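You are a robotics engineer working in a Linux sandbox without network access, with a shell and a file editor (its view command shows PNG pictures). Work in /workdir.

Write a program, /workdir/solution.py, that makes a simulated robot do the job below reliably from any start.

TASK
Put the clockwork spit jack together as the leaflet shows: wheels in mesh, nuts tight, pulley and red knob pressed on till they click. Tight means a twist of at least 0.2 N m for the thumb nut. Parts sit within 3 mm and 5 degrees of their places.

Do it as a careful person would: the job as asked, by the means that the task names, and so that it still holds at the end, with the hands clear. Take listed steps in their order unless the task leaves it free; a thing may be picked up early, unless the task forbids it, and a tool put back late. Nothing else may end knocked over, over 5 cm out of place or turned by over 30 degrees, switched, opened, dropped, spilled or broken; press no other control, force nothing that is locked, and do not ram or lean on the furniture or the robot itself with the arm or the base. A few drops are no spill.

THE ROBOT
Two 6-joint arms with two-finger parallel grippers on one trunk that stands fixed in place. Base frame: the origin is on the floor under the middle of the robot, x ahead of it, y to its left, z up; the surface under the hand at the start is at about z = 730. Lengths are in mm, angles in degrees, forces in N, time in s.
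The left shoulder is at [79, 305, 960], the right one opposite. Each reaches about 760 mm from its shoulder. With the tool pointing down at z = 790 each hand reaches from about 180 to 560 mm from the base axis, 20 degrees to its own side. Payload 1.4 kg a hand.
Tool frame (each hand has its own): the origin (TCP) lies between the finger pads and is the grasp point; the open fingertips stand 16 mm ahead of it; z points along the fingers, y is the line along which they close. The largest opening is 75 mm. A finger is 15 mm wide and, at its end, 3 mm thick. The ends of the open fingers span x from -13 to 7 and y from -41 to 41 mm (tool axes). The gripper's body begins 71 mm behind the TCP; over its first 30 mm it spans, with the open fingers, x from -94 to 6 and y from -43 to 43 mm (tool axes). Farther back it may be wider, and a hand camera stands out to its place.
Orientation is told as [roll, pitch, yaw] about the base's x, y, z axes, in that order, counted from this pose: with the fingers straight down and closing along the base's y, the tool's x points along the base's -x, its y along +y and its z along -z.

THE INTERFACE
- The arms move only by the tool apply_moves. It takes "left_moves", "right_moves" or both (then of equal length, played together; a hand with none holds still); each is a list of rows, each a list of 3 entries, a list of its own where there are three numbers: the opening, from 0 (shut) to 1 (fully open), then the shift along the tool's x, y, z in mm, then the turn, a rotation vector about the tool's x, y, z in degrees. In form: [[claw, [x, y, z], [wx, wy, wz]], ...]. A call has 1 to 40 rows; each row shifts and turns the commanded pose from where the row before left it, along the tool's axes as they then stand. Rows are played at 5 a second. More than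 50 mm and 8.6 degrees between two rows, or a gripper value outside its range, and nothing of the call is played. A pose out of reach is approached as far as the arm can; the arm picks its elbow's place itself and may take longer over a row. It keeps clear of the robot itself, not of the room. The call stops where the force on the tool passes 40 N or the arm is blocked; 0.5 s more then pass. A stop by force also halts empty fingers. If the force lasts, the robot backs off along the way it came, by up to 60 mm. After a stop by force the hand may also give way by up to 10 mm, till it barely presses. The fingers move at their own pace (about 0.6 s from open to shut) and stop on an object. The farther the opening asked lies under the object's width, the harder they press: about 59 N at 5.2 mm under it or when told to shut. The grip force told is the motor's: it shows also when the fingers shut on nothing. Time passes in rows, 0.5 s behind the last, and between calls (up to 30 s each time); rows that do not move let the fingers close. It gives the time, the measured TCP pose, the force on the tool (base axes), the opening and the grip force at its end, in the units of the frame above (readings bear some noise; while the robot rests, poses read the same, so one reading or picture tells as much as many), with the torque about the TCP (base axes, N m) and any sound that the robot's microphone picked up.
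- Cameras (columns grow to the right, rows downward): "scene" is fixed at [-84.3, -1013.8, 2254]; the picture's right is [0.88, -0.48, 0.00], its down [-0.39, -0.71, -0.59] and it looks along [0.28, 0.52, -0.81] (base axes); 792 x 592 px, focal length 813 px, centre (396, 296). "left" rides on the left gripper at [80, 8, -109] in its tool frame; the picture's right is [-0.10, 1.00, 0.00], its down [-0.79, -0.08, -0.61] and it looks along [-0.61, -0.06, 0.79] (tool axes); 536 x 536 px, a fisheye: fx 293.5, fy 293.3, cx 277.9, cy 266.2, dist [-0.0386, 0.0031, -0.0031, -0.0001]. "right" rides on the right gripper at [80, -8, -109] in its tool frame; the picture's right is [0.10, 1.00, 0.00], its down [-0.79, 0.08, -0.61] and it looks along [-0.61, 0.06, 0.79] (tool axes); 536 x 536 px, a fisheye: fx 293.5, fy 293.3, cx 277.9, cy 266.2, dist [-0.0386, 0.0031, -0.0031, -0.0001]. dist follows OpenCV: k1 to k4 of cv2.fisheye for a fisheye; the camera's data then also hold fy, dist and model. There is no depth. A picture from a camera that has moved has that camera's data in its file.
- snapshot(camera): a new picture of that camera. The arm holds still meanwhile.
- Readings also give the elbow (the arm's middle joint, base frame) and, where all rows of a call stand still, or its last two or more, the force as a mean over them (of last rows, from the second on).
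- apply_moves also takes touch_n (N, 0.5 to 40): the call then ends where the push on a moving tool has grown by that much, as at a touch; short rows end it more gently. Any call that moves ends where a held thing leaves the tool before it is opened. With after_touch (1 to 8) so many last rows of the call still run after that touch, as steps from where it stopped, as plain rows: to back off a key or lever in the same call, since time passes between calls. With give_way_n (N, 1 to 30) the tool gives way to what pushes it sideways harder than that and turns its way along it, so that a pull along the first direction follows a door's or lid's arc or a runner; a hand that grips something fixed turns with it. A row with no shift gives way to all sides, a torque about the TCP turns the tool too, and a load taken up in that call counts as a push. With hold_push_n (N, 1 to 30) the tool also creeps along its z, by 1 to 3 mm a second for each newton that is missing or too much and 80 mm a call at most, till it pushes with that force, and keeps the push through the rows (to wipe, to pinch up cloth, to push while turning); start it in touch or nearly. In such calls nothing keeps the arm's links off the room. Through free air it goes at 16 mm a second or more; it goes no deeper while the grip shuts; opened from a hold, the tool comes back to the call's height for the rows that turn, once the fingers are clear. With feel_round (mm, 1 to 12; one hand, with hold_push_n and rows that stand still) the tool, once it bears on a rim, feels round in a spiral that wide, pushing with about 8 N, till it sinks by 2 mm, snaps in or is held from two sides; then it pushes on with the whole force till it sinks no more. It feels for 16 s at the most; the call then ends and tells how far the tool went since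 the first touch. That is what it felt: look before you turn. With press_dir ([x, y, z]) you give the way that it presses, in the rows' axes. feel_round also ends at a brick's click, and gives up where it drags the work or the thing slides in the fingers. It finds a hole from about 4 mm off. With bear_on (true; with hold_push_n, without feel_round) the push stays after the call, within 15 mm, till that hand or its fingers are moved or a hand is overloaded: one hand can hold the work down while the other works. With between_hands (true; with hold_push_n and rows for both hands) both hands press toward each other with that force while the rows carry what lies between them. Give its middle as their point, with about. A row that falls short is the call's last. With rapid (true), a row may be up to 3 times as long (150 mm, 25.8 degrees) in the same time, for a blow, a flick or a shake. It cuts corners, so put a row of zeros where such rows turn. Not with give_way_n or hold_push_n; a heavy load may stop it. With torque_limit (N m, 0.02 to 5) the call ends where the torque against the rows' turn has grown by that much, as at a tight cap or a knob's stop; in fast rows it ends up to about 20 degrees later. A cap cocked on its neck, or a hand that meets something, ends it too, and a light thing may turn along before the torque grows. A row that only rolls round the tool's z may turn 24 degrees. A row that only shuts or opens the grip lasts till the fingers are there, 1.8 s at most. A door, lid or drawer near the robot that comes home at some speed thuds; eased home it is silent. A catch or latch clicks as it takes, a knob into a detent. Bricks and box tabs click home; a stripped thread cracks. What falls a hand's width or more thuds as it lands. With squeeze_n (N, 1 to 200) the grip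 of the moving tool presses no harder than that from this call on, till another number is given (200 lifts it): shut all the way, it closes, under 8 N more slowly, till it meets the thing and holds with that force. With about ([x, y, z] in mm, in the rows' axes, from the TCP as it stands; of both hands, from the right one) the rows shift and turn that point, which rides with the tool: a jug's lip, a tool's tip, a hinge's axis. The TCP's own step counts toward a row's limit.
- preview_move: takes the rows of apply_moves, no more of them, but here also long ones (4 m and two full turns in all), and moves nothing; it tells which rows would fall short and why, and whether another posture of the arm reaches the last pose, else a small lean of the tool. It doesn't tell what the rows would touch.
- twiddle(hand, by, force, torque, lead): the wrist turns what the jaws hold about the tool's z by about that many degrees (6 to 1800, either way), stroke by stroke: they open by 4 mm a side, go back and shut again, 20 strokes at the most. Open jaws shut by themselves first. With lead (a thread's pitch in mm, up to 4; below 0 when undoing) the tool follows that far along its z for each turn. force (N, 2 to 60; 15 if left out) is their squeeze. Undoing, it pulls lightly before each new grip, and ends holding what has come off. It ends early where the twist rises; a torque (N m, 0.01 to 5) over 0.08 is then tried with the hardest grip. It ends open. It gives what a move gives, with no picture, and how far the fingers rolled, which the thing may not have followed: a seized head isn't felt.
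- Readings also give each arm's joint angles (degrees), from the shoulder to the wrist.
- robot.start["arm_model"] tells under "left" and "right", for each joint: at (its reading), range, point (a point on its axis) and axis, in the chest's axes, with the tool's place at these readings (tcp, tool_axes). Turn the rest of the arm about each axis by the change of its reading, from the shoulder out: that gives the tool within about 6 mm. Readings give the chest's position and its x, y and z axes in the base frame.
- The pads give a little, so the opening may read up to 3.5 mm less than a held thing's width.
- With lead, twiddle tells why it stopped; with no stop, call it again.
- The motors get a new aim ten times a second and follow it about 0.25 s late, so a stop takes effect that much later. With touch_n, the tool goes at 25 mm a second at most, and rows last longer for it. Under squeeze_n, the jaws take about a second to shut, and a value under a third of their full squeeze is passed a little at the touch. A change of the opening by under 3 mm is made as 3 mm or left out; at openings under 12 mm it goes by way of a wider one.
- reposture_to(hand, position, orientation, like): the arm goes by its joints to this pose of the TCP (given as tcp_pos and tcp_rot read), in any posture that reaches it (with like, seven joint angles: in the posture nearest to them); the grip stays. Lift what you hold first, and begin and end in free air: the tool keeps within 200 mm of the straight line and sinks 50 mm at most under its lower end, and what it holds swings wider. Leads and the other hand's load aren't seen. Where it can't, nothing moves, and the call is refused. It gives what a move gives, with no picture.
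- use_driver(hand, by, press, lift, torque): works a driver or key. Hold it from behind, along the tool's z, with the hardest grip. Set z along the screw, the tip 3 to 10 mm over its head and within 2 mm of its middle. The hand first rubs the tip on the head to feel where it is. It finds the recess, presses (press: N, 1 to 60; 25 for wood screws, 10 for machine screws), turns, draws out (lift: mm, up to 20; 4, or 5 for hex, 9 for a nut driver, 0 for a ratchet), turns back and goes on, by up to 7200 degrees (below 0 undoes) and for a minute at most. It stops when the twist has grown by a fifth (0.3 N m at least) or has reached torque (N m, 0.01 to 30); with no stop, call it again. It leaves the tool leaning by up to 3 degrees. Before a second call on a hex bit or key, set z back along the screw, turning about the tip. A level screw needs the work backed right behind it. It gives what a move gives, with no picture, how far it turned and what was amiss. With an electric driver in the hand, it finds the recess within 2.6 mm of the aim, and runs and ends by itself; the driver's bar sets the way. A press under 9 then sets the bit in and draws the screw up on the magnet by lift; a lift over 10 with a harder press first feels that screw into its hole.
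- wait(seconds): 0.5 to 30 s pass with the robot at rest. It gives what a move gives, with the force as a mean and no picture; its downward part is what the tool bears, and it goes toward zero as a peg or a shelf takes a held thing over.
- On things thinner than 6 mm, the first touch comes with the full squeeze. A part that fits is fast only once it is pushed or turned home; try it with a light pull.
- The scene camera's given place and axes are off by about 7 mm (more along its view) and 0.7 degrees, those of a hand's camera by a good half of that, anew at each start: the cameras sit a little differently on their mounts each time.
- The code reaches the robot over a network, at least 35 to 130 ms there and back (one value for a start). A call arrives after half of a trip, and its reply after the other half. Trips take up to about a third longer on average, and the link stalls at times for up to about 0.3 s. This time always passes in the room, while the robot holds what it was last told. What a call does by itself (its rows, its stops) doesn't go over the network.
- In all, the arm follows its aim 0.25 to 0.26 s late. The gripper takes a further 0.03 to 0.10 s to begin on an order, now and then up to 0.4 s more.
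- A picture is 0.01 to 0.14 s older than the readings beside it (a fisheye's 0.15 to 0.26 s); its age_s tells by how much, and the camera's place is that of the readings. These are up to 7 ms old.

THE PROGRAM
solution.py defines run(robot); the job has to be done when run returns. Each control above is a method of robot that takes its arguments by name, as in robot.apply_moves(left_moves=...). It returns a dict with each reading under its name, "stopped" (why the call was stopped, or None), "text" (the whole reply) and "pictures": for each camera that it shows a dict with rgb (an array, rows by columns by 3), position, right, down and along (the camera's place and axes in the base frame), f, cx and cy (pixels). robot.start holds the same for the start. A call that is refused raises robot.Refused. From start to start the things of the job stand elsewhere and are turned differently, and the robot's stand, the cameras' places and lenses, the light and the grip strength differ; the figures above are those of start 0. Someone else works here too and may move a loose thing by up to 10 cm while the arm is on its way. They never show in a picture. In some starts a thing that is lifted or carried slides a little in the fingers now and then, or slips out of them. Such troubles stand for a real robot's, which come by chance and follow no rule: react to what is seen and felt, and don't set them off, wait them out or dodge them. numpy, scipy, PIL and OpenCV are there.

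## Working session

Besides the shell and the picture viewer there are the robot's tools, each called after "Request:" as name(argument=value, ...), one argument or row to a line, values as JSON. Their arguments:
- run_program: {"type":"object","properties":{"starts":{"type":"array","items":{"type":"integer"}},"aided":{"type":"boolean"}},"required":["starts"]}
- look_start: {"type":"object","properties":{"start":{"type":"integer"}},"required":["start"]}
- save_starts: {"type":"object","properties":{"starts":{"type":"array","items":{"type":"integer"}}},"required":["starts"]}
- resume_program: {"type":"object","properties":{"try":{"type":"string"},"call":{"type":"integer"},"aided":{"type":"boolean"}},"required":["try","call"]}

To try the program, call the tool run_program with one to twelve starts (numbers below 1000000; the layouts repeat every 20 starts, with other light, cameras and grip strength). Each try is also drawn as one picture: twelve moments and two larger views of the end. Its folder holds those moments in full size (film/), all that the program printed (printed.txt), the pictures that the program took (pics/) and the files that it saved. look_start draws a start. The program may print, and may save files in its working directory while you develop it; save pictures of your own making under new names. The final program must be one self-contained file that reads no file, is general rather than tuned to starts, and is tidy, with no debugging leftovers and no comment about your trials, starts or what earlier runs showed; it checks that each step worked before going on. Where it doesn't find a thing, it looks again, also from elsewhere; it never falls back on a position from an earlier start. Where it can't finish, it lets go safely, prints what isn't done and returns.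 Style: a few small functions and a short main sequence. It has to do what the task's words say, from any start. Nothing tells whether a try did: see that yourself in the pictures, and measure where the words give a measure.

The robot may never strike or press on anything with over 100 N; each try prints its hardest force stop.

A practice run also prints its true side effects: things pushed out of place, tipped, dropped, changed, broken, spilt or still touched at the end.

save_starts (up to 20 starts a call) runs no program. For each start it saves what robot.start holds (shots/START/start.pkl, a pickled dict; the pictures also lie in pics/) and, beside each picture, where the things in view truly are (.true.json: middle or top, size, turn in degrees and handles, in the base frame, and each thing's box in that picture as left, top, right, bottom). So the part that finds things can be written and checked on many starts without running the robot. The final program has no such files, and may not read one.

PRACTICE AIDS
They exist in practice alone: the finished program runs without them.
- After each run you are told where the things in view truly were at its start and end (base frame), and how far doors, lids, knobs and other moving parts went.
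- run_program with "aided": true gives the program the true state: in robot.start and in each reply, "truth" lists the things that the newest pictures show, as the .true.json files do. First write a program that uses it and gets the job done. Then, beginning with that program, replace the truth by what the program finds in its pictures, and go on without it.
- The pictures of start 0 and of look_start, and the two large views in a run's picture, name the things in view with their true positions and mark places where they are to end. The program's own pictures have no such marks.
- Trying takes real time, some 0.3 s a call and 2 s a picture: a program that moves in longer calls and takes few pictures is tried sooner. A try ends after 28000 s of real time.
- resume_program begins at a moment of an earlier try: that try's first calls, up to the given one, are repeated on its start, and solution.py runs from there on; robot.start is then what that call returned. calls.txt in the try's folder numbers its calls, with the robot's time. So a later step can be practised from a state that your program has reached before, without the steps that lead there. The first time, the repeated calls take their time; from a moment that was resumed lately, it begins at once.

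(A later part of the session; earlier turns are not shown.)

```bash
cd /workdir && cat src/05_head.py src/10_geometry.py src/20_shapes.py src/25_models.py
```

```text
from collections import namedtuple
from contextlib import suppress
from functools import cache, cached_property
from itertools import product

import cv2
import numpy as np
from scipy.spatial.distance import cdist
from scipy.spatial.transform import Rotation

LENS_CIRCLE = 300
BRASS, STEEL, BLACK, BLUE, COPPER, BRONZE, BEECH, RED, FINGER, MAT, WOOD, PEG = range(12)
# ---------------------------------------------------------------- geometry

UP = np.array([0.0, 0.0, 1.0])


def unit(v):
    return v / np.maximum(np.linalg.norm(v, axis=-1, keepdims=True), 1e-12)


def turn(axis, degrees=1.0):
    """Rotation matrix for the rotation vector axis * degrees."""
    return cv2.Rodrigues(np.radians(np.asarray(axis, float) * degrees))[0]


def turn_of(R):
    """Rotation vector of a matrix, in degrees."""
    return Rotation.from_matrix(R[:3, :3]).as_rotvec(degrees=True)


def pose(p=(0, 0, 0), R=None):
    T = np.eye(4)
    T[:3, 3] = p
    if R is not None:
        T[:3, :3] = R
    return T


def inverse(T):
    return pose(-T[:3, :3].T @ T[:3, 3], T[:3, :3].T)


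def carry(T, points):
    return np.asarray(points, float) @ T[:3, :3].T + T[:3, 3]


def nudged(T, step, about=None):
    """T shifted by step[:3] (mm) and turned by step[3:] (degrees) about a point, all in outer axes."""
    about = T[:3, 3] if about is None else about
    R = turn(step[3:])
    return pose(about + step[:3] + R @ (T[:3, 3] - about), R @ T[:3, :3])


def gap(A, B):
    """The step that takes pose B to pose A."""
    return np.r_[A[:3, 3] - B[:3, 3], turn_of(A[:3, :3] @ B[:3, :3].T)]


def swing(a, b):
    """The least rotation that takes direction a to direction b."""
    axis = np.cross(a, b)
    angle = np.degrees(np.arctan2(np.linalg.norm(axis), a @ b))
    return turn(unit(axis if np.linalg.norm(axis) > 1e-9 else np.cross(a, [0.6, 0.8, 0.0])), angle)


def angle_between(a, b):
    return np.degrees(np.arccos(np.clip(unit(a) @ unit(b), -1, 1)))


def heading(v):
    return np.degrees(np.arctan2(v[1], v[0]))


def wrap(angle, period=360.0):
    return (angle + period / 2) % period - period / 2


def spin(axis, degrees, vectors):
    """Each vector turned about one unit axis by its own angle."""
    angle, vectors = np.radians(degrees)[..., None], np.asarray(vectors, float)
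    along = (vectors @ axis)[..., None] * axis
    return along + (vectors - along) * np.cos(angle) + np.cross(axis, vectors) * np.sin(angle)


def spun(axis, a, b):
    """The angles about a unit axis that take the vectors a toward the vectors b."""
    return np.degrees(np.arctan2(np.cross(a, b) @ axis, (a * b).sum(-1) - (a @ axis) * (b @ axis)))


def raised(T, height):
    return pose([0, 0, height]) @ T


def lever(offset):
    """Takes a step about one point to the same step about a point that lies off it by offset."""
    A = np.eye(6)
    A[:3, 3:] = np.radians(np.cross(np.eye(3), offset)).T
    return A


def carry_all(poses, points):
    return points @ poses[:, :3, :3].transpose(0, 2, 1) + poses[:, None, :3, 3]
# ---------------------------------------------------------------- shapes of things

Piece = namedtuple("Piece", "edges sharp solids patches")    # an edge: its ends and the normals of both its faces


class Shape:
    """A rigid thing: edges that a camera may see, convex solids that hide what lies behind them, and a skin."""

    def __init__(self, *pieces):
        self.edges, self.sharp = np.concatenate([p.edges for p in pieces]), np.concatenate([p.sharp for p in pieces])
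        self.patches, solids = [q for p in pieces for q in p.patches], [s for p in pieces for s in p.solids]
        self.planes = np.concatenate([planes for planes, _ in solids])
        self.first = np.cumsum([0] + [len(planes) for planes, _ in solids[:-1]])
        self.stuff = np.array([stuff for _, stuff in solids])
        self.corners = self.edges[:, 0]
        self.middle = (self.corners.min(0) + self.corners.max(0)) / 2
        self.radius = np.linalg.norm(self.corners - self.middle, axis=1).max()

    def distance(self, points):
        """About how far points in the thing's own axes lie outside it."""
        heights = self.planes[:, :3].astype(np.float32) @ points.T.astype(np.float32) - self.planes[:, 3:].astype(np.float32)
        return np.maximum.reduceat(heights, self.first).min(0)

    @cache
    def skin(self, spacing):
        """Points all over the surface, about so far apart."""
        def between(a, b):
            return np.linspace(a, b, int(np.linalg.norm(b - a, axis=-1).max() / spacing) + 2)

        points = np.concatenate([self.corners, *[between(*between(*patch).transpose(1, 0, 2)).reshape(-1, 3) for patch in self.patches]])
        return points[np.unique(np.round(points / spacing) @ [1, 2e3, 4e6], return_index=True)[1]].astype(np.float32)

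    def outline(self, T, eye, spacing):
        """Points and directions along the edges that face the eye, about one to each spacing."""
        a, b, n1, n2 = self.edges.transpose(1, 0, 2)
        look = carry(inverse(T), eye) - a
        one, two = (look * n1).sum(1) > 0, (look * n2).sum(1) > 0
        shown = (one != two) | (self.sharp & one)
        a, step = a[shown], (b - a)[shown]
        ends = np.cumsum(np.linalg.norm(np.cross(step, unit(look[shown])), axis=1))
        at = np.arange(spacing / 2, ends[-1], spacing)
        i = np.searchsorted(ends, at)
        share = 1 - (ends[i] - at) / np.diff(np.r_[0, ends])[i]
        return carry(T, a[i] + step[i] * share[:, None]), unit(step[i]) @ T[:3, :3].T

    def cast(self, T, eye, rays):
        """How far each ray from the eye goes till it meets the thing (inf if never), and the stuff it meets."""
        eye, rays = carry(inverse(T), eye), rays @ T[:3, :3]
        depth, stuff = np.full(len(rays), np.inf), np.full(len(rays), -1)
        near = np.linalg.norm(np.cross(rays, self.middle - eye), axis=1) < self.radius
        if near.any():
            rate = (self.planes[:, :3] @ rays[near].T).astype(np.float32) + np.float32(1e-9)
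            reach = (self.planes[:, 3] - self.planes[:, :3] @ eye).astype(np.float32)[:, None] / rate
            enter = np.maximum.reduceat(np.where(rate < 0, reach, 0), self.first)
            leave = np.minimum.reduceat(np.where(rate > 0, reach, np.inf), self.first)
            enter[enter >= leave] = np.inf
            depth[near] = enter.min(0)
            stuff[near] = np.where(np.isfinite(depth[near]), self.stuff[enter.argmin(0)], -1)
        return depth, stuff


def stack(rings, stuff, solid=True):
    """A piece whose skin runs through rings of points, from below to above, each counter-clockwise."""
    rings = np.asarray(rings, float)
    beside = np.roll(rings, -1, 1)
    sides = unit(np.cross(beside[1:] - rings[:-1], rings[1:] - beside[:-1]))
    lids = [unit(np.cross(r, np.roll(r, -1, 0)).sum(0)) for r in rings]
    faces = np.concatenate([[np.tile(-lids[0], (rings.shape[1], 1))], sides, [np.tile(lids[-1], (rings.shape[1], 1))]])
    edges = np.concatenate([np.stack([rings, beside, faces[:-1], faces[1:]], 2).reshape(-1, 4, 3),
                            np.stack([rings[:-1], rings[1:], np.roll(sides, 1, 1), sides], 2).reshape(-1, 4, 3)])
    solids = []
    for k in range(len(sides) if solid else 0):
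        if (rings[k + 1].mean(0) - rings[k].mean(0)) @ lids[k] > 0.05:
            normals = np.vstack([sides[k], -lids[k], lids[k + 1]])
            solids.append((np.c_[normals, (rings[k:k + 2].reshape(-1, 3) @ normals.T).max(0)], stuff))
    closed = np.concatenate([0 * rings[:1] + rings[0].mean(0), rings, 0 * rings[:1] + rings[-1].mean(0)])
    pairs = np.stack([closed, np.roll(closed, -1, 1)], 2)
    return Piece(edges, (edges[:, 2] * edges[:, 3]).sum(1) < 0.6, solids, np.stack([pairs[:-1], pairs[1:]], 2).reshape(-1, 2, 2, 3))


def lathe(profile, stuff, at=(0, 0), T=np.eye(4), sides=20, solid=True):
    """A round piece about an upright axis; the profile lists radius, height, radius, height and so on."""
    angles = (np.arange(sides) + 0.5) * 2 * np.pi / sides
    ring = np.c_[np.cos(angles), np.sin(angles), 0 * angles] / np.cos(np.pi / sides) ** 0.7
    return stack([carry(T, ring * r + [*at, z]) for r, z in np.reshape(profile, (-1, 2))], stuff, solid)


def slab(polygon, low, high, stuff, T=np.eye(4)):
    return stack([carry(T, [[x, y, z] for x, y in polygon]) for z in (low, high)], stuff)


def block(x0, x1, y0, y1, low, high, stuff, T=np.eye(4)):
    return slab([(x0, y0), (x1, y0), (x1, y1), (x0, y1)], low, high, stuff, T)


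def hole(radius, z, at=(0, 0), facing=1, sides=20):
    """The rim of a bore in a face that looks up (facing 1) or down (-1)."""
    edges = lathe([radius, z, radius, z + 1], 0, at, sides=sides).edges[:sides]
    edges[:, 2:] = facing * UP
    return Piece(edges, np.ones(sides, bool), [], [])


def rounded(piece):
    """A piece whose creases don't show."""
    return piece._replace(sharp=piece.sharp & False)


def unseen(piece):
    """A piece that takes up room, but whose edges are too ragged to look for."""
    return rounded(piece)._replace(edges=piece.edges * [[1], [1], [0], [0]])


def ring(major, minor, T, stuff):
    """A ring about T's z axis."""
    section = [[major + minor * np.cos(a), 0, -minor * np.sin(a)] for a in np.arange(8) * np.pi / 4]
    return rounded(stack([carry(T @ pose(R=turn(UP, angle)), section) for angle in range(0, 361, 24)], stuff))
TABLE_TOP, MAT_TOP = 730.0, 742.0
TABLE_HALF = np.array([355, 590])    # how far the table goes from the mat's middle
PLATE = 13.0    # height of the frame's plate top over its feet
STUDS = [(-88.0, 40.0), (-88.0, -40.0), (90.0, 0.0)]
ARBOR, PINS = (-52.8, 0.0), [(-12.6, 9.2), (18.5, -6.9), (47.1, 5.1)]

FRAME = Shape(rounded(block(-107.8, 107.8, -57.8, 57.8, PLATE - 4.2, PLATE, BLACK)), block(-25.2, 49.6, -51.4, -37.8, PLATE, PLATE + 0.3, BRASS),
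              *[lathe([2.7, PLATE, 2.7, 85.5, 1.3, 87.2], STEEL, at, sides=12) for at in STUDS],
              *[lathe([3, PLATE, 3, 58.2, 1.6, 60.6], STEEL, at, sides=12) for at in PINS],
              lathe([4, PLATE, 4, 75.3], STEEL, ARBOR, sides=12), block(ARBOR[0] - 3, ARBOR[0] + 3, -3, 3, 75.3, 95, STEEL))
MAT_SHAPE = Shape(rounded(block(-124.5, 124.5, -443.7, 443.7, -12, 0, MAT)))
LEAFLET = Shape(stack([[[x, y, z] for x, y in [(front, -500), (300, -500), (300, 500), (front, 500)]] for front, z in ((160, 0), (250, 300))], MAT))
PLATFORM = Shape(block(140, 164, -440, 440, 800, 895, BLACK))    # the front of the robot's own
DECK = PLATE + 56 + 4.9    # height of the bridge's top
PAWL_PIN, BELL_POST = (-80.1, -8.1), (44.5, 0.0)
ON_EDGE = turn([1, 0, 0], 90)


def wheel(inner, root, tip, low, high):
    return [lathe([root, low, root, high], BRASS, sides=28), hole(inner, high), unseen(lathe([tip, low + 1, tip, high - 1], BRASS, solid=False))]


def saw(tip, root, height):
    outline = [radius * turn(UP, 30 * k + lead)[:, 0] for k in range(12) for radius, lead in ((root, -1), (tip, 0))]
    return stack([np.add(outline, z * UP) for z in (0, height)], BLUE, solid=False)


BARREL = Shape(lathe([26.3, 0, 26.3, 18], BLUE, sides=28), lathe([29.4, 18, 29.4, 23.5], BRASS, sides=28), lathe([8, 23.5, 8, 55], STEEL),
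               hole(4, 55), unseen(lathe([34, 19, 34, 23], BRASS, solid=False)))
LARGE_WHEEL = Shape(lathe([6.3, 0, 6.3, 27], STEEL), unseen(lathe([10.5, 18, 10.5, 24], STEEL)), *wheel(19, 23.3, 28, 27, 31),
                    lathe([7.8, 31, 7.8, 55], BRASS), lathe([4.9, 55, 4.9, 69, 3.6, 71], STEEL))
SMALL_WHEEL = Shape(lathe([6.3, 0, 6.3, 34], STEEL), unseen(lathe([10.5, 26, 10.5, 32], STEEL)), *wheel(15, 19.3, 24, 34, 38),
                    lathe([7.8, 38, 7.8, 55], BRASS))
FLY = Shape(lathe([6.2, 0, 6.2, 43], STEEL), unseen(lathe([10.5, 33, 10.5, 40], STEEL)), lathe([6.2, 43, 6.2, 55], BRASS),
            block(6.2, 21.2, -0.9, 0.9, 43, 55, COPPER), block(-21.2, -6.2, -0.9, 0.9, 43, 55, COPPER))
PILLAR = Shape(lathe([7.9, 0, 7.9, 5, 6.3, 7, 6.3, 14, 7.6, 28, 6.3, 42, 6.3, 49, 7.9, 51, 7.9, 56], STEEL), hole(3.3, 56), hole(3.3, 0, facing=-1))
BRIDGE = Shape(block(-102, -72.1, -51.8, 51.8, 0, 4.9, BRASS), block(-72.1, 104.3, -18.4, 18.9, 0, 4.9, BRASS),
               *[hole(3.5, 4.9, at) for at in STUDS], hole(4.5, 4.9, ARBOR), hole(5.9, 4.9, PINS[0]),
               lathe([2.5, 4.9, 2.5, 16.5, 1.3, 18], STEEL, PAWL_PIN, sides=12), lathe([4.8, 4.9, 4.8, 26.2], STEEL, BELL_POST, sides=12),
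               lathe([2.9, 26.2, 2.9, 43.5, 1.5, 45.2], STEEL, BELL_POST, sides=12))
NUT = Shape(lathe([6, 0, 6, 4], BRASS), lathe([12.6, 4, 12.6, 15], BRASS), hole(3, 15), hole(3, 0, facing=-1))
RATCHET = Shape(saw(15.8, 13.2, 9), unseen(lathe([13, 0, 13, 9], BLUE)), hole(3.7, 9, sides=4), hole(3.7, 0, facing=-1, sides=4))
PAWL = Shape(lathe([6, 0, 6, 9], STEEL), slab([(4, -4), (22.3, -1.5), (22.3, 1.5), (4, 4)], 0, 9, STEEL), hole(2.9, 9), hole(2.9, 0, facing=-1))
KEY = Shape(lathe([6.2, 0, 6.2, 20, 4, 24], BLACK), *[ring(9, 2.3, pose([x, 0, 31.2], ON_EDGE), BLACK) for x in (-11.1, 11.1)])
PULLEY = Shape(lathe([15.1, 0, 15.1, 1.2, 10.5, 6.5, 15.1, 11.8, 15.1, 13], BEECH, sides=24), hole(5, 0, facing=-1))
BELL = Shape(lathe([24.7, 0, 24.2, 5, 22.7, 10, 19, 15, 12.5, 18.5, 7.9, 19.6], BRONZE, sides=28), lathe([7.9, 19.6, 7.9, 30.4], BRONZE), hole(3.1, 30.4))
KNOB = Shape(lathe([6.6, 0, 6.6, 12, 4.4, 14.8, 1.8, 15.7], RED), hole(3, 0, facing=-1))

# A finger from root to tip: height along the tool's z, far and near side (x), inner and outer face (y).
FINGER_RINGS = [(-63.7, -75, 8.5, 5.0, 23.6), (-51.2, -54.5, 9.2, 1.8, 21.7), (-12.6, -26, 8.0, 0.4, 6.7), (9, -8, 7.5, 0, 3.3),
                (16, -2.8, 6.8, 0, 2.5)]
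PALM = Shape(block(-100, 12, -66, 66, -130, -61, FINGER))
WRIST = Shape(block(-96, 9, -62, 62, -105, -61, FINGER), lathe([45, -260, 45, -105], FINGER, (-44, 0), sides=8),
              block(0, 70, -20, 20, -150, -115, FINGER), block(62, 106, -28, 28, -140, -95, FINGER))


@cache
def fingers(opening, margin=0.0):
    """Both fingers in the tool's axes, thicker by a margin on all sides."""
    return Shape(*[stack([[[x, side * (opening / 2 + y), z + margin * (z > 0)]
                           for x, y in [(far - margin, inner - margin), (near + margin, inner - margin),
                                        (near + margin, outer + margin), (far - margin, outer + margin)][::side]]
                          for z, far, near, inner, outer in FINGER_RINGS], FINGER) for side in (1, -1)])
```

```bash
cd /workdir && cat src/27_kinds.py src/30_views.py src/40_arm.py
```

```text
# ---------------------------------------------------------------- the parts, and how they can be held

Grasp = namedtuple("Grasp", "T width flaw")    # the tool's pose in the part's axes, the width held, and what speaks against it
Hold = namedtuple("Hold", "low high width floor azimuths at", defaults=(0, [0], (0, 0)))    # an upright band that the pads may take
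PAD_POINTS = np.array([[2.0, 0, 11], [0, 0, 7], [-1, 0, 2]])
FINGERS_DOWN = np.diag([-1.0, 1.0, -1.0])
ROUND = range(0, 360, 10)


def leaning(azimuth, pitch):
    """The tool's axes with the fingers pointing so far off straight down, toward the azimuth."""
    return turn(UP, azimuth) @ turn([0, 1, 0], -pitch) @ FINGERS_DOWN


class Kind:
    """A sort of part. Spins are the turns about its axis that change nothing."""

    def __init__(self, name, shape, weight, holds, spins=ROUND, lying=False):
        self.name, self.shape, self.weight, self.holds, self.lying = name, shape, weight, holds, lying
        self.spins = np.array([pose(R=turn(UP, angle)) for angle in spins])

    def nearest(self, T, like):
        """T at the spin that comes nearest to another pose."""
        M = inverse(T) @ like
        angle, period = np.degrees(np.arctan2(M[1, 0] - M[0, 1], M[0, 0] + M[1, 1])), 360 / len(self.spins)
        return T @ pose(R=turn(UP, angle if len(self.spins) == len(ROUND) else round(angle / period) * period))

    @cached_property
    def grasps(self):
        found = []
        for (rank, hold), pitch, pad in product(enumerate(self.holds), range(-140, 141, 10) if self.weight < 3 else range(-20, 61, 10), PAD_POINTS):
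            R, middle = leaning(0, pitch), (hold.low + hold.high) / 2
            heights = (fingers(0).corners - pad) @ R[2]
            height = max(middle, hold.floor + 2 - heights.min()) if abs(pitch) <= 90 else min(middle, hold.high - 2 - heights.max())
            line = pad + np.outer(np.arange(hold.low, hold.high, 0.5) - height, R[2])
            contact = 0.5 * (fingers(0).distance(line + [0, 1, 0]) < 0).sum()
            for azimuth in hold.azimuths if contact >= 4 else []:
                T = pose([*hold.at, height], leaning(azimuth, pitch)) @ pose(-pad)
                skin = carry(inverse(T), self.shape.skin(2.5 if self.weight < 3 else 5.0))
                if fingers(round(hold.width) + 5).distance(skin).min() > 1 and WRIST.distance(skin).min() > 5:
                    found.append(Grasp(T, hold.width, 0.3 * rank + 6 / contact + pad[2] / 20))
        return found


frame = Kind("frame", FRAME, 12.3, [Hold(28, 58, 6, 22, ROUND[::2], PINS[0])], [0])
barrel = Kind("spring barrel", BARREL, 2.0, [Hold(34, 55, 16, 26)])
large_wheel = Kind("large wheel", LARGE_WHEEL, 1.0, [Hold(37, 55, 15.6, 33), Hold(55, 69, 9.8, 55)])
small_wheel = Kind("small wheel", SMALL_WHEEL, 0.7, [Hold(38, 55, 15.6, 39)])
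fly = Kind("fly", FLY, 0.5, [Hold(43, 55, 12.4, 40, (0, 180))], (0, 180))
pillar = Kind("pillar", PILLAR, 0.5, [Hold(28, 56, 15.6), Hold(49, 56, 15.8), Hold(22, 34, 15.2)], lying=True)
bridge = Kind("bridge", BRIDGE, 3.0, [Hold(0, 4.9, 37.3, -12, (0, 180), (-22, 0.2)), Hold(4.9, 26.2, 9.6, 5, ROUND[::2], BELL_POST)], [0])
nut = Kind("thumb nut", NUT, 0.4, [Hold(4, 15, 25.2, 1)], lying=True)
ratchet = Kind("ratchet", RATCHET, 0.3, [Hold(0, 9, 31.6, 0, (0, 30, 60))], range(0, 360, 90), lying=True)
pawl = Kind("pawl", PAWL, 0.1, [Hold(0, 9, 12, 0, (0, 180, 20, 200, -20, 160, 40, 220))], [0])
key = Kind("key", KEY, 0.3, [Hold(25, 38, 4.6, 25, (0, 180)), Hold(0, 20, 12.4, 0, (0, 180))], (0, 180))
pulley = Kind("pulley", PULLEY, 0.1, [Hold(0, 13, 30.2)], lying=True)
bell = Kind("bell", BELL, 0.8, [Hold(19.6, 30.4, 15.8, 19.5)])
knob = Kind("red knob", KNOB, 0.05, [Hold(0, 12, 13.2)], lying=True)
KINDS = [frame, barrel, large_wheel, small_wheel, fly, pillar, bridge, nut, ratchet, pawl, key, pulley, bell, knob]

Seat = namedtuple("Seat", "kind at height lead yaws", defaults=[[0]])    # in the frame's axes; lead is the length of its peg
SEATS = [Seat(barrel, ARBOR, PLATE, 82), Seat(large_wheel, PINS[0], PLATE, 47.6), Seat(small_wheel, PINS[1], PLATE, 47.6),
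         Seat(fly, PINS[2], PLATE, 47.6, range(0, 180, 15)), *[Seat(pillar, at, PLATE, 74.2) for at in STUDS],
         Seat(bridge, (0, 0), DECK - 4.9, 26), *[Seat(nut, at, DECK, 13.3) for at in STUDS],
         Seat(ratchet, ARBOR, DECK, 21.1), Seat(pawl, PAWL_PIN, DECK, 13.1, [-25]), Seat(key, ARBOR, DECK + 9, 12.1),
         Seat(pulley, PINS[0], DECK + 1, 9.1), Seat(bell, BELL_POST, DECK + 3, 19), Seat(knob, BELL_POST, DECK + 33.4, 7)]
# ---------------------------------------------------------------- pictures

class View:
    """A picture with the pose T of its camera; masks are the things that ride with the camera."""

    def __init__(self, picture, T=None):
        self.rgb = picture["rgb"]
        self.focal = np.array([picture["f"], picture.get("fy", picture["f"])])
        self.centre = np.array([picture["cx"], picture["cy"]])
        self.dist = picture.get("dist")
        axes = np.array([picture["right"], picture["down"], picture["along"]]).T
        self.told = pose(picture["position"], Rotation.from_matrix(axes).as_matrix())
        self.T = self.told if T is None else T
        self.masks = []

    @cached_property
    def slopes(self):
        """Squared colour slope at each pixel, as a vector at twice the slope's angle."""
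        soft = cv2.GaussianBlur(self.rgb.astype(np.float32), (0, 0), 0.6)
        gx, gy = (cv2.Scharr(soft, -1, *way, scale=1 / 32) for way in ((1, 0), (0, 1)))
        return np.dstack([(gx * gx - gy * gy).mean(2), 2 * (gx * gy).mean(2)])

    @property
    def eye(self):
        return self.T[:3, 3]

    def stretch(self, angle):
        return np.polyval([*self.dist[::-1], 1], angle * angle)

    def project(self, points):
        v = (points - self.eye) @ self.T[:3, :3]
        if self.dist is None:
            return v[..., :2] / v[..., 2:] * self.focal + self.centre
        side = np.maximum(np.hypot(v[..., 0], v[..., 1]), 1e-9)
        angle = np.minimum(np.arctan2(side, v[..., 2]), 1.5)
        return v[..., :2] * (angle * self.stretch(angle) / side)[..., None] * self.focal + self.centre

    def rays(self, pixels):
        flat = (pixels - self.centre) / self.focal
        if self.dist is None:
            return unit(np.concatenate([flat, np.ones_like(flat[..., :1])], -1)) @ self.T[:3, :3].T
        angle = bent = np.maximum(np.linalg.norm(flat, axis=-1, keepdims=True), 1e-9)
        for _ in range(5):
            angle = bent / self.stretch(angle)
        return np.concatenate([flat * np.sin(angle) / bent, np.cos(angle)], -1) @ self.T[:3, :3].T

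    def inside(self, pixels, border=4):
        ok = ((pixels > border) & (pixels < np.array(self.rgb.shape[1::-1]) - border)).all(-1)
        return ok if self.dist is None else ok & (np.linalg.norm(pixels - self.centre, axis=-1) < LENS_CIRCLE - border)

    def sees(self, points, blockers=()):
        """Which points are in the picture and not behind one of the blockers, which are (shape, pose) pairs."""
        ok = self.inside(self.project(points))
        far = np.linalg.norm(points - self.eye, axis=1)
        rays = (points - self.eye) / far[:, None]
        for shape, T in [(s, self.T @ M) for s, M in self.masks] + list(blockers):
            ok[ok] = shape.cast(T, self.eye, rays[ok])[0] > far[ok] - 0.8
        return ok

    def trace(self, shape, T, blockers=(), spacing=3.0):
        """Points on the visible edges of a thing, their pixels, the normals there, and the pixels moved per mm."""
        size = np.linalg.norm(carry(T, shape.middle) - self.eye) / self.focal[0]
        points, along = shape.outline(T, self.eye, spacing * size)
        ok = self.sees(points, [(shape, T), *blockers])
        points, along = points[ok], along[ok]
        pixels = self.project(points)
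        rates = self.project(points + 0.01 * np.eye(3)[:, None]) * 100 - pixels * 100
        normals = unit(np.einsum("kni,nk->ni", rates, along))[:, ::-1] * [1, -1]
        return points, pixels, normals, np.einsum("kni,ni->nk", rates, normals)

    def edges_near(self, pixels, normals, reach):
        """Along each normal: the offsets in pixels of like-turned edges, and how clear they are (0 to 1)."""
        steps = np.arange(-reach - 1, reach + 2.0)
        slopes = sample(self.slopes, pixels[:, None] + normals[:, None] * steps[:, None])
        twice = np.c_[normals[:, 0] ** 2 - normals[:, 1] ** 2, 2 * normals[:, 0] * normals[:, 1]]
        across = np.sqrt(np.maximum(2 * np.einsum("nsi,ni->ns", slopes, twice) - np.linalg.norm(slopes, axis=2), 0))
        before, here, after = across[:, :-2], across[:, 1:-1], across[:, 2:]
        peak = (here > before) & (here >= after)
        shift = 0.5 * (before - after) / np.minimum(before + after - 2 * here, -1e-6)
        return steps[1:-1] + np.where(peak, shift, 0), np.where(peak, here ** 2 / (here ** 2 + 4.0 ** 2), 0)

    def pull(self, shape, T, blockers, blur, about=None):
        """Normal equations for the step that lays a thing's edges on the picture's, and how many found one."""
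        points, pixels, normals, rates = self.trace(shape, T, blockers)
        if len(points) < 4:
            return np.zeros((6, 6)), np.zeros(6), 0.0, 0
        offsets, clear = self.edges_near(pixels, normals, int(3 * blur + 1))
        odds = clear * np.exp(-0.5 * (offsets / blur) ** 2)
        weight = odds.sum(1) / (odds.sum(1) + 0.25)
        miss = (odds * offsets).sum(1) / (odds.sum(1) + 1e-9)
        J = np.c_[rates, np.radians(np.cross(points - (T[:3, 3] if about is None else about), rates))]
        scaled = J.T * weight / (2 * blur) ** 2
        return scaled @ J, scaled @ miss, odds.max(1).sum(), len(points)


def sample(image, pixels):
    return cv2.remap(image, pixels.astype(np.float32), None, cv2.INTER_LINEAR, borderMode=cv2.BORDER_REPLICATE)
# ---------------------------------------------------------------- the arms

JOINTS = [0, 1, 3, 4, 5, 6]
FRICTION = np.array([0.35, 0.95, 0.45, 0.45, 0.4, 0.45])    # degrees that a joint trails its command
PLAY = np.array([0.2, 0.05, 0.0, 0.0, 0.06, 0.03])          # degrees that a link trails its motor
SAG = np.array([0.0, 0.055, 0.06, 0.35, 0.45, 0.0])         # degrees that a joint gives to each N m
STIFFNESS = np.radians([80, 80, 80, 10, 10, 10])            # N m for each degree that a joint is off its command
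STRETCH = 16    # degrees that the elbow stays bent


class Stuck(Exception):
    """A step that cannot be done as things stand."""


class Arm:
    """One arm, steered by true poses: fault holds its joint offsets and its camera's place on the mount."""

    def __init__(self, robot, side):
        self.robot, self.side = robot, side
        model, chest = robot.start["arm_model"][side], robot.start["chest position"]
        self.zero, self.limits = np.array(model["at"])[JOINTS], np.array(model["range"])[JOINTS]
        self.pivots, self.axes = np.array(model["point"])[JOINTS] + chest, unit(np.array(model["axis"])[JOINTS])
        self.tip = pose(np.add(model["tcp"], chest), Rotation.from_matrix(np.transpose(model["tool_axes"])).as_matrix())
        self.base = self.pivots[0]
        self.fault, self.slack, self.q, self.claw = np.zeros(12), np.zeros(6), self.zero, 1.0
        self.load = np.zeros(3), np.zeros(3)    # a force that the hand exerts, and the point of the tool where it acts
        self.note(robot.start)
        self.slack, self.lead, self.aim = np.zeros(6), np.zeros(6), self.q
        self.picture = robot.start["pictures"][side]
        self.lens = inverse(self.chain(self.q)[0]) @ View(self.picture).told

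    @property
    def joints(self):
        return self.q + self.slack

    @property
    def empty(self):
        return self.width < 1.5

    def chain(self, q):
        """The tool's pose at these joint angles, with each joint's axis and a point on it."""
        R, shift, axes, pivots = np.eye(3), np.zeros(3), np.zeros((6, 3)), np.zeros((6, 3))
        for i, angle in enumerate(np.radians(q - self.zero)):
            axes[i], pivots[i] = R @ self.axes[i], R @ self.pivots[i] + shift
            R = R @ cv2.Rodrigues(self.axes[i] * angle)[0]
            shift = pivots[i] - R @ self.pivots[i]
        return pose(shift, R) @ self.tip, axes, pivots

    def rates(self, q, point=None):
        """The tool's pose, and how a point riding with it shifts and turns for a degree of each joint."""
        T, axes, pivots = self.chain(q)
        return T, np.vstack([np.radians(np.cross(axes, (T[:3, 3] if point is None else point) - pivots)).T, axes.T])

    def bend(self, q, fault):
        """How much farther the joints truly stand than they read."""
        T, axes, pivots = self.chain(q)
        middles = np.vstack([pivots[:1], (pivots[1:-1] + pivots[2:]) / 2, [carry(T, [-40, 0, -90])]])
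        weights = np.triu(np.tile([0, 1.4, 1.0, 0.45, 0.4, 0.7], (6, 1))) * 9.81e-3
        arms = weights @ middles - weights.sum(1)[:, None] * pivots
        return fault[:6] + SAG * (axes[:, 1] * arms[:, 0] - axes[:, 0] * arms[:, 1])

    def tool(self, q=None, fault=None):
        q = self.joints if q is None else q
        return self.chain(q + self.bend(q, self.fault if fault is None else fault))[0]

    def mount(self, fault=None):
        return nudged(self.lens, (self.fault if fault is None else fault)[6:])

    def joints_for(self, poses):
        """The joint angles at which the chain ends in each of the poses."""
        (e1, n, _, _, e5, e6), (p1, p2, p3, p4, p5, p6) = self.axes, self.pivots
        wrist, M = p6 + e6 * ((p5 - p6) @ e6), poses @ inverse(self.tip)
        goal = M[:, :3, :3] @ wrist + M[:, :3, 3]
        yaw = spun(e1, wrist - p1, goal - p1)
        goal, ahead, aside = (spin(e1, -yaw, v) for v in (goal - p1, M[:, :3, :3] @ e6, M[:, :3, :3] @ e5))
        pitch = spun(n, e5, np.cross(n, ahead) * np.sign(np.cross(n, e6) @ e5))
        lean = spun(e5, e6, spin(n, -pitch, ahead))
        roll = spun(e6, e5, spin(e5, -lean, spin(n, -pitch, aside)))
        upper, fore, span = (v - (v @ n)[..., None] * n for v in (p3 - p2, p4 - p3, goal + p1 - p2 - spin(n, pitch, wrist - p4)))
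        cosine = ((span ** 2).sum(1) - upper @ upper - fore @ fore) / (2 * np.linalg.norm(upper) * np.linalg.norm(fore))
        elbow = np.degrees(np.arccos(np.clip(cosine, -1, 1))) * np.sign(spun(n, upper, fore)) - spun(n, upper, fore)
        shoulder = spun(n, upper + spin(n, elbow, fore), span)
        return wrap(self.zero + np.c_[yaw, shoulder, elbow, pitch - shoulder - elbow, lean, roll])

    def ease(self, poses):
        """By how many degrees the joints keep off their limits at each of these true poses."""
        q = self.joints_for(poses) - self.fault[:6] - SAG * [0, 5, 3, 1, 0, 0]
        return np.minimum(q - self.limits[:, 0] - [0, 0, STRETCH, 0, 0, 0], self.limits[:, 1] - q).min(1)

    def solve(self, T):
        """The readings at which the tool truly stands at T."""
        if self.ease(T[None])[0] < 0:
            raise Stuck("a pose is out of reach")
        q = self.joints_for(T[None])[0]
        here, J = self.rates(q)
        q = q + np.linalg.solve(J.T @ J + 0.01 * np.eye(6), J.T @ gap(T, here))
        return q - self.bend(q, self.fault)

    def note(self, reply):
        """Takes in the readings of a reply."""
        self.reply = reply
        read = pose(reply[self.side + "_tcp_pos"],
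                    Rotation.from_euler("xyz", reply[self.side + "_tcp_rot"], degrees=True).as_matrix() @ FINGERS_DOWN)
        rough = np.array(reply[self.side + "_joint angles"])[JOINTS]
        here, J = self.rates(rough)
        self.shift_to(rough + np.linalg.solve(J.T @ J + np.eye(6), J.T @ gap(read, here)))
        self.width = reply[self.side + "_gripper_width"]
        self.force = np.array(reply[self.side + "_wrist_force"])

    def shift_to(self, q):
        self.slack = np.clip(self.slack - (q - self.q), -PLAY, PLAY)
        self.q = q

    def play(self, aims, claw=None, **options):
        """Commands these joint angles one after the other; gives why the arm stopped, if it did."""
        self.claw = self.claw if claw is None else claw
        rows, last = [], self.chain(self.aim)[0]
        for T in (self.chain(q)[0] for q in aims):
            step = gap(T, last)
            count = int(max(np.linalg.norm(step[:3]) / 48, np.linalg.norm(step[3:]) / 8.2)) + 1
            for _ in range(count):
                rows.append([self.claw, *((step.reshape(2, 3) / count) @ last[:3, :3]).tolist()])
                last = nudged(last, step / count)
        for first in range(0, len(rows), 40):
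            self.note(self.robot.apply_moves(**{self.side + "_moves": rows[first:first + 40]}, **options))
            if self.reply["stopped"]:
                break
        self.aim = self.q if self.reply["stopped"] else aims[-1]
        return self.reply["stopped"]

    def effort(self, q):
        """How far the command has to lie beyond the joints for the hand to exert its force."""
        force, point = self.load
        T, axes, pivots = self.chain(q)
        return np.cross(axes, carry(T, point) - pivots) @ force / 1000 / STIFFNESS

    def follow(self, path, claw=None, **options):
        """Leads the links along a path of joint angles, with each command ahead by the joint's friction."""
        here, lead, aims = self.joints, self.lead, []
        for q in path:
            way = np.clip((q - here) / 0.08, -1, 1)
            lead = lead * (1 - np.abs(way)) + way * (FRICTION + PLAY)
            aims.append(q + lead + self.effort(q))
            here = q
        self.lead = lead
        return self.play(aims, claw, **options)

    def line(self, T, step=30.0, start=None, about=np.zeros(3)):
        """Joint angles along the way to T on which a point of the tool goes straight."""
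        here, T = (X @ pose(about) for X in (self.tool() if start is None else start, T))
        way = gap(T, here)
        count = int(max(np.linalg.norm(way[:3]), 5 * np.linalg.norm(way[3:])) / step) + 1
        return [self.solve(nudged(here, way * k / count) @ pose(-about)) for k in range(1, count + 1)]

    def move(self, T, step=30.0, claw=None, **options):
        return self.follow(self.line(T, step), claw, **options)

    def settle(self, T, within=0.5, about=np.zeros(3), tries=4):
        """Repeats the command till a point of the tool rests near its place; gives what is still missing."""
        for k in range(tries + 1):
            miss = carry(T, about) - carry(self.tool(), about)
            if k == tries or np.linalg.norm(miss * [1, 1, 0.5]) < within:
                return miss
            self.follow([self.solve(T)])

    def grip(self, opening, **options):
        """Sets the fingers' opening (mm) with the arm at rest."""
        self.play([self.aim], float(np.clip(opening / 75, 0, 1)), **options)

    def look(self):
        return self.own(View(self.robot.snapshot(camera=self.side)["pictures"][self.side]), self.joints, self.width)

    def imagine(self, T):
        """The view from a pose of the tool, to tell what it would show."""
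        view = self.own(View(self.picture), self.joints, 75)
        view.T = T @ self.mount()
        return view

    def own(self, view, q, width):
        """Places a view that this arm took at the given readings."""
        view.arm, view.q, view.width, view.T = self, q, width, self.tool(q) @ self.mount()
        view.masks = [(shape, inverse(self.mount())) for shape in (PALM, fingers(round(width), 0.7))]
        return view
```

```bash
cd /workdir && cat src/50_fit.py src/55_calib.py src/60_bench.py src/65_plan.py
```

```text
# ---------------------------------------------------------------- fitting

LOOSE = np.array([20, 20, 20, 10, 10, 10.0])


def fit(shape, T, views, spread=LOOSE, blurs=(4, 3, 2, 1.5, 1, 1, 0.7), blockers=()):
    """Lays a thing's edges on those in the views, from a guess that is good to spread (mm and degrees).

    Gives the pose, the share of its edges that were found, and the information on the pose."""
    guess, trust = T, np.diag(1 / np.square(spread)) if np.ndim(spread) == 1 else spread
    for blur in blurs:
        H, g, found, count = (sum(x) for x in zip(*[v.pull(shape, T, blockers, blur) for v in views]))
        T = nudged(T, np.linalg.solve(H + trust, g + trust @ gap(guess, T)))
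    return T, found / max(count, 20), H


def trust_about(T, about, spread):
    """The information on a pose T whose doubts are given at another pose, in the axes of that one."""
    A = np.kron(np.eye(2), about[:3, :3].T) @ lever(about[:3, 3] - T[:3, 3])
    return A.T / np.square(spread) @ A


def register(view, marks, blockers, about, blurs=(4, 3, 2, 1.5, 1, 0.7, 0.7)):
    """Corrects a view's pose so that the marks, which are (shape, pose) pairs, lie where it shows them."""
    start, trust = view.T, trust_about(pose(about), view.T, [4, 4, 4, 0.8, 0.8, 0.8])
    for blur in blurs:
        H, g, found, count = (sum(x) for x in zip(*[view.pull(*mark, [b for b in marks + blockers if b is not mark], blur, about) for mark in marks]))
        moved = gap(view.T @ inverse(start) @ pose(about), pose(about))
        view.T = nudged(view.T, -np.linalg.solve(H + trust, g + trust @ moved), about)
    return found / max(count, 20)


def top_view(view, low, high, z, size):
    """The picture as it lies on a level plane, with x along rows and y along columns; and the plane's points."""
    grid = np.stack(np.meshgrid(np.arange(low[0], high[0], size), np.arange(low[1], high[1], size), [z], indexing="ij"), -1)[:, :, 0]
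    return sample(view.rgb, view.project(grid)), grid
# ---------------------------------------------------------------- calibration

FAULT_SPREAD = np.array([1.0, 0.8, 0.8, 2.5, 2.0, 2.5, 3.0, 3.0, 4.5, 0.45, 0.45, 0.45])
WOBBLE = np.array([0.5, 0.5, 0.5, 0.08, 0.08, 0.08])    # of a calibrated camera's pose


def find_mount(arm, views):
    """Finds the camera's place on its mount from the fingers, which the views show at several openings."""
    trust, best = np.diag(FAULT_SPREAD[6:] ** -2), (0, None, None)
    for offset in [np.zeros(3), *np.eye(3) * 5, *np.eye(3) * -5]:
        T = pose(offset)
        for blur in (4, 3, 2, 1.5, 1, 0.7):
            pulls = []
            for view in views:
                view.T, view.masks = arm.lens, []
                pulls.append(view.pull(fingers(round(view.width)), T, [(PALM, T)], blur))
            H, g, found, _ = (sum(x) for x in zip(*pulls))
            A = lever(arm.lens[:3, 3])
            T = nudged(T, np.linalg.solve(H / 4 + A.T @ trust @ A, g / 4 - A.T @ trust @ A @ gap(T, np.eye(4))))
        best = max(best, (found, gap(inverse(T) @ arm.lens, arm.lens), np.linalg.inv(A).T @ H @ np.linalg.inv(A) / 4), key=lambda b: b[0])
    arm.fault[6:], arm.mount_seen = best[1], best[1:]


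def find_frame(view):
    """The frame's pose from its black plate, with no guess to start from; and how well it fits."""
    picture, grid = top_view(view, (150, -520), (860, 520), MAT_TOP + PLATE, 3.0)
    shown = view.sees(grid.reshape(-1, 3)).reshape(grid.shape[:2])
    dark = (picture.max(2) < 0.42 * np.percentile(picture.max(2)[shown], 85)) & shown
    dark = cv2.morphologyEx(dark.astype(np.uint8), cv2.MORPH_CLOSE, np.ones((3, 3)))
    dark = cv2.morphologyEx(dark, cv2.MORPH_OPEN, cv2.getStructuringElement(cv2.MORPH_ELLIPSE, (7, 7)))
    best = (None, 0.0, None)
    for contour in cv2.findContours(dark, cv2.RETR_EXTERNAL, cv2.CHAIN_APPROX_SIMPLE)[0]:
        box = cv2.boxPoints(cv2.minAreaRect(contour))[:, ::-1] * 3.0 + grid[0, 0, :2]
        short, long = sorted(np.diff(box[:3], axis=0), key=np.linalg.norm)
        if 170 < np.linalg.norm(long) < 270 and 85 < np.linalg.norm(short) < 155:
            for yaw in heading(long) + np.array([0, 180]):
                guess = pose([*box.mean(0), MAT_TOP], turn(UP, yaw))
                tried = fit(FRAME, guess, [view], np.array([20, 20, 20, 4, 4, 6]), (6, 5, 4, 3, 3, 2, 2, 1.5, 1, 1, 0.7))
                best = max(best, tried, key=lambda b: b[1])
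    return best


def calibrate(arms, sightings):
    """Finds each arm's fault and the frame's pose from sightings: (view, the frame in its camera's axes, information)."""
    first = sightings[0][0].T @ sightings[0][1]
    x = np.r_[np.concatenate([arm.fault for arm in arms]), first[:2, 3], heading(first[:3, 0])]
    for _ in range(6):
        frame = pose([*x[-3:-1], MAT_TOP], turn(UP, x[-1]))
        H = np.diag(np.r_[np.tile(FAULT_SPREAD ** -2, len(arms)), 0, 0, 0])
        g, misses = -H @ x, []
        for k, arm in enumerate(arms):
            arm.fault, mount = x[12 * k:12 * k + 12], slice(12 * k + 6, 12 * k + 12)
            H[mount, mount] += arm.mount_seen[1]
            g[mount] += arm.mount_seen[1] @ (arm.mount_seen[0] - x[mount])
        for view, seen, information in sightings:
            arm, k = view.arm, 12 * arms.index(view.arm)
            arm.own(view, view.q, view.width)
            A, J = lever(frame[:3, 3] - view.eye), np.zeros((6, len(x)))
            tool, J[:, k:k + 6] = arm.rates(view.q + arm.bend(view.q, arm.fault), frame[:3, 3])
            J[:, k + 6:k + 12], J[[0, 1, 5], [-3, -2, -1]] = A @ np.kron(np.eye(2), tool[:3, :3]), -1
            weight = np.linalg.inv(np.linalg.inv(information + 1e-4 * np.eye(6)) + A * WOBBLE ** 2 @ A.T)
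            miss = gap(frame, view.T @ seen)
            misses.append(miss @ weight @ miss)
            weight /= 1 + misses[-1] / max(15, 2 * np.median(misses)) if _ else 1
            H, g = H + J.T @ weight @ J, g + J.T @ weight @ miss
        x = x + np.linalg.solve(H, g)
    return frame, np.array(misses), np.sqrt(np.diag(np.linalg.inv(H)))


def sight(view, guesses):
    """A sighting of the frame in one view from the best of the guesses, and how well it fits."""
    T, score, information = max((fit(FRAME, T, [view], np.array([3, 3, 3, 1, 1, 1.0]), (2, 1.5, 1, 1, 0.7, 0.7)) for T in guesses), key=lambda b: b[1])
    return (view, inverse(view.T) @ T, information), score
# ---------------------------------------------------------------- what stands where, and ways round it

STRIDE = np.array([0.22, 0.22, 0.2, 0.16, 0.14, 0.13])    # rows for each degree of a joint


class Thing:
    def __init__(self, shape, T, kind=None):
        self.shape, self.T, self.kind, self.seat = shape, T, kind, None

    @property
    def middle(self):
        return carry(self.T, self.shape.middle)

    @property
    def body(self):
        return self.shape, self.T


class Relief:
    """The height of whatever stands on each square millimetre of the table, also as if all things were fatter."""
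    FAT, LOW, SIZE = np.array([0, 1, 2, 3, 5, 8, 12, 20], np.float32), np.array([150, -800]), np.array([750, 1600])

    def __init__(self, things):
        top = np.full(self.SIZE, TABLE_TOP, np.float32)
        for thing in things:
            points = carry(thing.T, thing.shape.skin(1.0 if thing.shape.radius < 200 else 2.0))
            np.maximum.at(top.reshape(-1), self.cells(points), points[:, 2])
        layers = [cv2.morphologyEx(top, cv2.MORPH_CLOSE, np.ones((4, 4)), anchor=(2, 2))]
        for grown in range(int(self.FAT[-1])):
            layers.append(cv2.dilate(layers[-1], cv2.getStructuringElement(cv2.MORPH_RECT if grown % 5 in (1, 3) else cv2.MORPH_CROSS, (3, 3))))
        self.tops = np.array([layers[int(fat)].reshape(-1) for fat in self.FAT])

    def cells(self, points):
        i, j = (np.clip(points[..., k] - (self.LOW[k] - 0.5), 0, self.SIZE[k] - 1).astype(np.int32) for k in (0, 1))
        return i * self.SIZE[1] + j

    def room(self, poses, points):
        """How far the points keep off everything, at each of the poses."""
        rooms = []
        for part in np.array_split(poses.astype(np.float32), len(poses) // 200 + 1):
            placed = carry_all(part, points.astype(np.float32))
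            cells = self.cells(placed)
            rooms.append(np.max([np.minimum((placed[..., 2] - top[cells]).min(1), fat) for top, fat in zip(self.tops, self.FAT)], 0))
        return np.concatenate(rooms)

    def hand_room(self, poses, opening, held=None):
        """The same for a hand with its load, which is a shape and its pose in the tool's axes."""
        tips, rest = hand_points(round(opening))
        if held:
            tips = np.vstack([tips, carry(held[1], held[0].skin(4.0))])
        return np.minimum(self.room(poses, tips), self.room(poses, rest) - 5)


@cache
def hand_points(opening):
    """Close-set points on the fingers' ends, and wide-set ones on the rest of the hand."""
    fine, coarse = fingers(opening).skin(3.5), np.vstack([fingers(opening).skin(9.0), WRIST.skin(16.0)])
    return fine[fine[:, 2] > -14], coarse[(coarse[:, 2] < -14) & (coarse[:, 2] > -200)]


def apart(A, B):
    """About how far two hands at these poses are from each other."""
    points = np.vstack([fingers(75).skin(25.0), WRIST.skin(25.0)])
    return cdist(carry(A, points), carry(B, points)).min() - 8


def eased(arm, T):
    """T, or where the arm can't reach it the nearest pose drawn in and leaning outward."""
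    outward = unit((T[:3, 3] - arm.base) * [1, 1, 0])
    tries = np.array([nudged(T, np.r_[-k * outward, np.cross(outward, UP) * k / 2]) for k in range(0, 80, 4)])
    return tries[np.argmax(arm.ease(tries) > 1)]


class Bench:
    """The robot's picture of the table."""

    def __init__(self, robot):
        self.robot, self.arms = robot, [Arm(robot, "left"), Arm(robot, "right")]
        self.mat, self.frame, self.things, self.known = Thing(MAT_SHAPE, pose([530, 0, MAT_TOP])), None, [], (None, None)

    def other(self, arm):
        return self.arms[arm is self.arms[0]]

    def relief(self, without=None):
        things = [self.mat, Thing(LEAFLET, self.mat.T), Thing(PLATFORM, pose())] + [t for t in self.things if t is not without]
        mark = b"".join(t.T.tobytes() for t in things)
        if self.known[0] != mark:
            self.known = mark, Relief(things)
        return self.known[1]

    def route(self, arm, goal, held, opening):
        """A free path of joint angles to the goal: straight if it can be, else over the top."""
        relief, here, other = self.relief(), arm.tool(), self.other(arm).tool()
        need = min(14, *relief.hand_room(np.array([here, goal]), opening, held) - 1.0)
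        space = min(40, apart(here, other) - 3, apart(goal, other) - 3)
        perch = pose(arm.base + [330, 0, 40], leaning(0, 25))
        for between, level in product(([], [perch]), (0, 830, 860, 890, 920, 960, 1000)):
            try:
                over = [eased(arm, raised(T, max(0, level - T[2, 3]))) for T in (here, goal)]
                stops = [arm.joints, *arm.line(over[0], start=here)][:1 if over[0][2, 3] < here[2, 3] + 1 else None]
                stops += [arm.solve(T) for T in between + over[1:]] + (arm.line(goal, start=over[1]) if over[1][2, 3] > goal[2, 3] + 1 else [])
            except Stuck:
                continue
            path = [q for a, b in zip(stops, stops[1:]) for q in np.linspace(a, b, int(np.abs(b - a) @ STRIDE) + 2)[1:]]
            poses = np.array([arm.tool(q) for a, b in zip(stops[:1] + path, path) for q in ((2 * a + b) / 3, (a + 2 * b) / 3, b)])
            if relief.hand_room(poses, opening, held).min() >= need and min(apart(T, other) for T in poses[::3]) >= space:
                return path
        raise Stuck("there is no free way for the hand")

    def go(self, arm, goal, held=None, opening=None):
        """Takes the hand to the goal through free air."""
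        if apart(goal, self.other(arm).tool()) < 25:
            self.park(self.other(arm))
        for _ in range(3):
            path = self.route(arm, goal, held, max(arm.width, opening or 0))
            arm.follow(path + path[-1:], None if opening is None else opening / 75)
            if held and arm.empty:
                raise Stuck("the part has slipped out of the fingers")
            if np.linalg.norm(gap(arm.tool(), goal) * [1, 1, 1, 3, 3, 3]) < 25:
                return
        raise Stuck("the arm doesn't get to its place")

    def park(self, arm):
        """Takes a hand out of the other's way, if it isn't there."""
        side = np.sign(arm.base[1])
        goal = pose([300, side * 470, 930], leaning(side * 20, 10))
        if np.linalg.norm(gap(arm.tool(), goal)) > 30:
            self.go(arm, goal)
# ---------------------------------------------------------------- choosing grasps

Move = namedtuple("Move", "arm grasp start end final cost")    # start and end are the part's poses
PICK_GAP, DROP_GAP = 13, 6    # by how much the fingers open wider than the part
REGRASP = 4.0                 # what one more move costs


def hardship(arm, relief, kind, poses, spare, rise):
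    """How awkward each grasp of a part is at each of the poses."""
    tools = poses[None] @ np.array([grasp.T for grasp in kind.grasps])[:, None]
    cost = np.full(tools.shape[:2], np.inf)
    for width in {grasp.width for grasp in kind.grasps}:
        ok = np.array([grasp.width == width for grasp in kind.grasps])[:, None] & (tools[..., 2, 2] < -0.3) & (np.abs(tools[..., 2, 1]) < 0.55)
        ok[ok] = carry_all(tools[ok], WRIST.corners[::2])[..., 2].min(1) > TABLE_TOP + 6
        ease = np.minimum(arm.ease(tools[ok]), arm.ease(pose([0, 0, rise]) @ tools[ok]) + 2)
        ok[ok] = ease > 4
        ease, room, tool = ease[ease > 4], relief.hand_room(tools[ok], width + spare), tools[ok]
        cost[ok] = np.where(room >= 0.9, (12 / ease) ** 2 + 2 / np.maximum(room, 0.9) + 1 + tool[:, 2, 2] + 8 * tool[:, 2, 1] ** 2, np.inf)
    return cost


def choices(bench, relief, kind, poses, spare, rise, extra=0.0):
    """For each arm and grasp: the cost at the best of some poses that do equally well, and that pose."""
    cost = np.concatenate([hardship(arm, relief, kind, poses, spare, rise) for arm in bench.arms]) + extra
    return cost.min(1), poses[cost.argmin(1)]


def resting(shape, spot, R):
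    """The pose in which a thing with these axes touches down with its middle over the spot."""
    middle = R @ shape.middle
    return pose([spot[0] - middle[0], spot[1] - middle[1], spot[2] - (shape.corners @ R[2]).min()], R)


def rests(kind, spots):
    """The ways to lay a part down on the spots: poses that do equally well, also a little tilted, and their extra costs."""
    axes = [turn(UP, yaw) for yaw in np.arange(0, 360 / len(kind.spins), 30)]
    axes += [turn(UP, yaw) @ ON_EDGE for yaw in range(0, 360, 30) if kind.lying]
    tilts = (0, -12, 12) if kind.lying and kind is not pillar else (0,)
    for spot, R in product(spots, axes):
        spins = [spin[:3, :3] for spin in kind.spins if R[2, 2] > 0.5 or abs((R @ spin[:3, :3])[2, 1]) < 0.1 or kind is ratchet]
        yield (np.array([resting(kind.shape, spot, R @ spin @ turn([0, 1, 0], tilt)) for tilt in tilts for spin in spins]),
               np.repeat(np.abs(tilts) / 8, len(spins)))


def plan(bench, thing, goals, rise, spots):
    """The first move on the easiest way to bring a part to one of the goals, if need be by way of the spots."""
    kind, flaws = thing.kind, np.tile([grasp.flaw for grasp in thing.kind.grasps], 2)
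    first, starts = choices(bench, bench.relief(), kind, thing.T @ kind.spins, PICK_GAP, 25)
    relief = bench.relief(without=thing)
    last, ends = choices(bench, relief, kind, np.concatenate([T @ kind.spins for T in goals]), DROP_GAP, rise)
    onward, final = last, np.ones(len(last), bool)
    if (first + flaws + last).min() > 2.5 * REGRASP:
        stages = [(choices(bench, relief, kind, poses, DROP_GAP, 25, extra), choices(bench, relief, kind, poses[extra == 0], PICK_GAP, 25)[0])
                  for poses, extra in rests(kind, spots())]
        for _ in range(3):
            for (put, poses), take in stages:
                cost = put + REGRASP + (take + flaws + onward).min()
                ends, final, onward = np.where((cost < onward)[:, None, None], poses, ends), final & (cost >= onward), np.minimum(cost, onward)
    best = np.argmin(first + flaws + onward)
    if not np.isfinite(first[best] + onward[best]):
        raise Stuck(f"no grasp brings the {kind.name} to its place")
    arm, grasp = divmod(best, len(kind.grasps))
    return Move(bench.arms[arm], kind.grasps[grasp], starts[best], ends[best], final[best], (first + flaws + onward)[best])


def free_spot(bench, wish, half, without=None):
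    """The level place on the table or the mat, with these half sizes and room round it, that lies nearest to a wish."""
    top = bench.relief(without).tops[0].reshape(Relief.SIZE)[::2, ::2]
    cells = np.stack(np.indices(top.shape), -1) * 2.0 + Relief.LOW
    on_table = (np.abs(carry(inverse(bench.mat.T), np.dstack([cells, top]))[..., :2]) < TABLE_HALF - half).all(-1)
    window = np.ones(np.add(half, 1).astype(int))
    high, low = cv2.dilate(top, window), cv2.erode(top, window)
    cost = np.where(on_table & (high - low < 1) & (high < MAT_TOP + 1), np.linalg.norm((cells - wish) * [1, 0.5], axis=-1), np.inf)
    best = np.unravel_index(cost.argmin(), cost.shape)
    return np.r_[cells[best], top[best]]


def viewpoints(bench, arm, target, distances):
    """Free poses of the tool from which its camera looks at the target."""
    poses = []
    for side, pitch, off, distance in product(range(-80, 81, 20), range(0, 61, 15), (0, 20), distances):
        R = leaning(heading(target - arm.base) + side, pitch)
        poses.append(pose(target - R @ (distance * turn([0, 1, 0], off - 36)[:, 2] + arm.lens[:3, 3]), R))
    poses = np.array(poses)
    poses = poses[arm.ease(poses) > 8]
    return poses[bench.relief().hand_room(poses, 75) > 11]
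```

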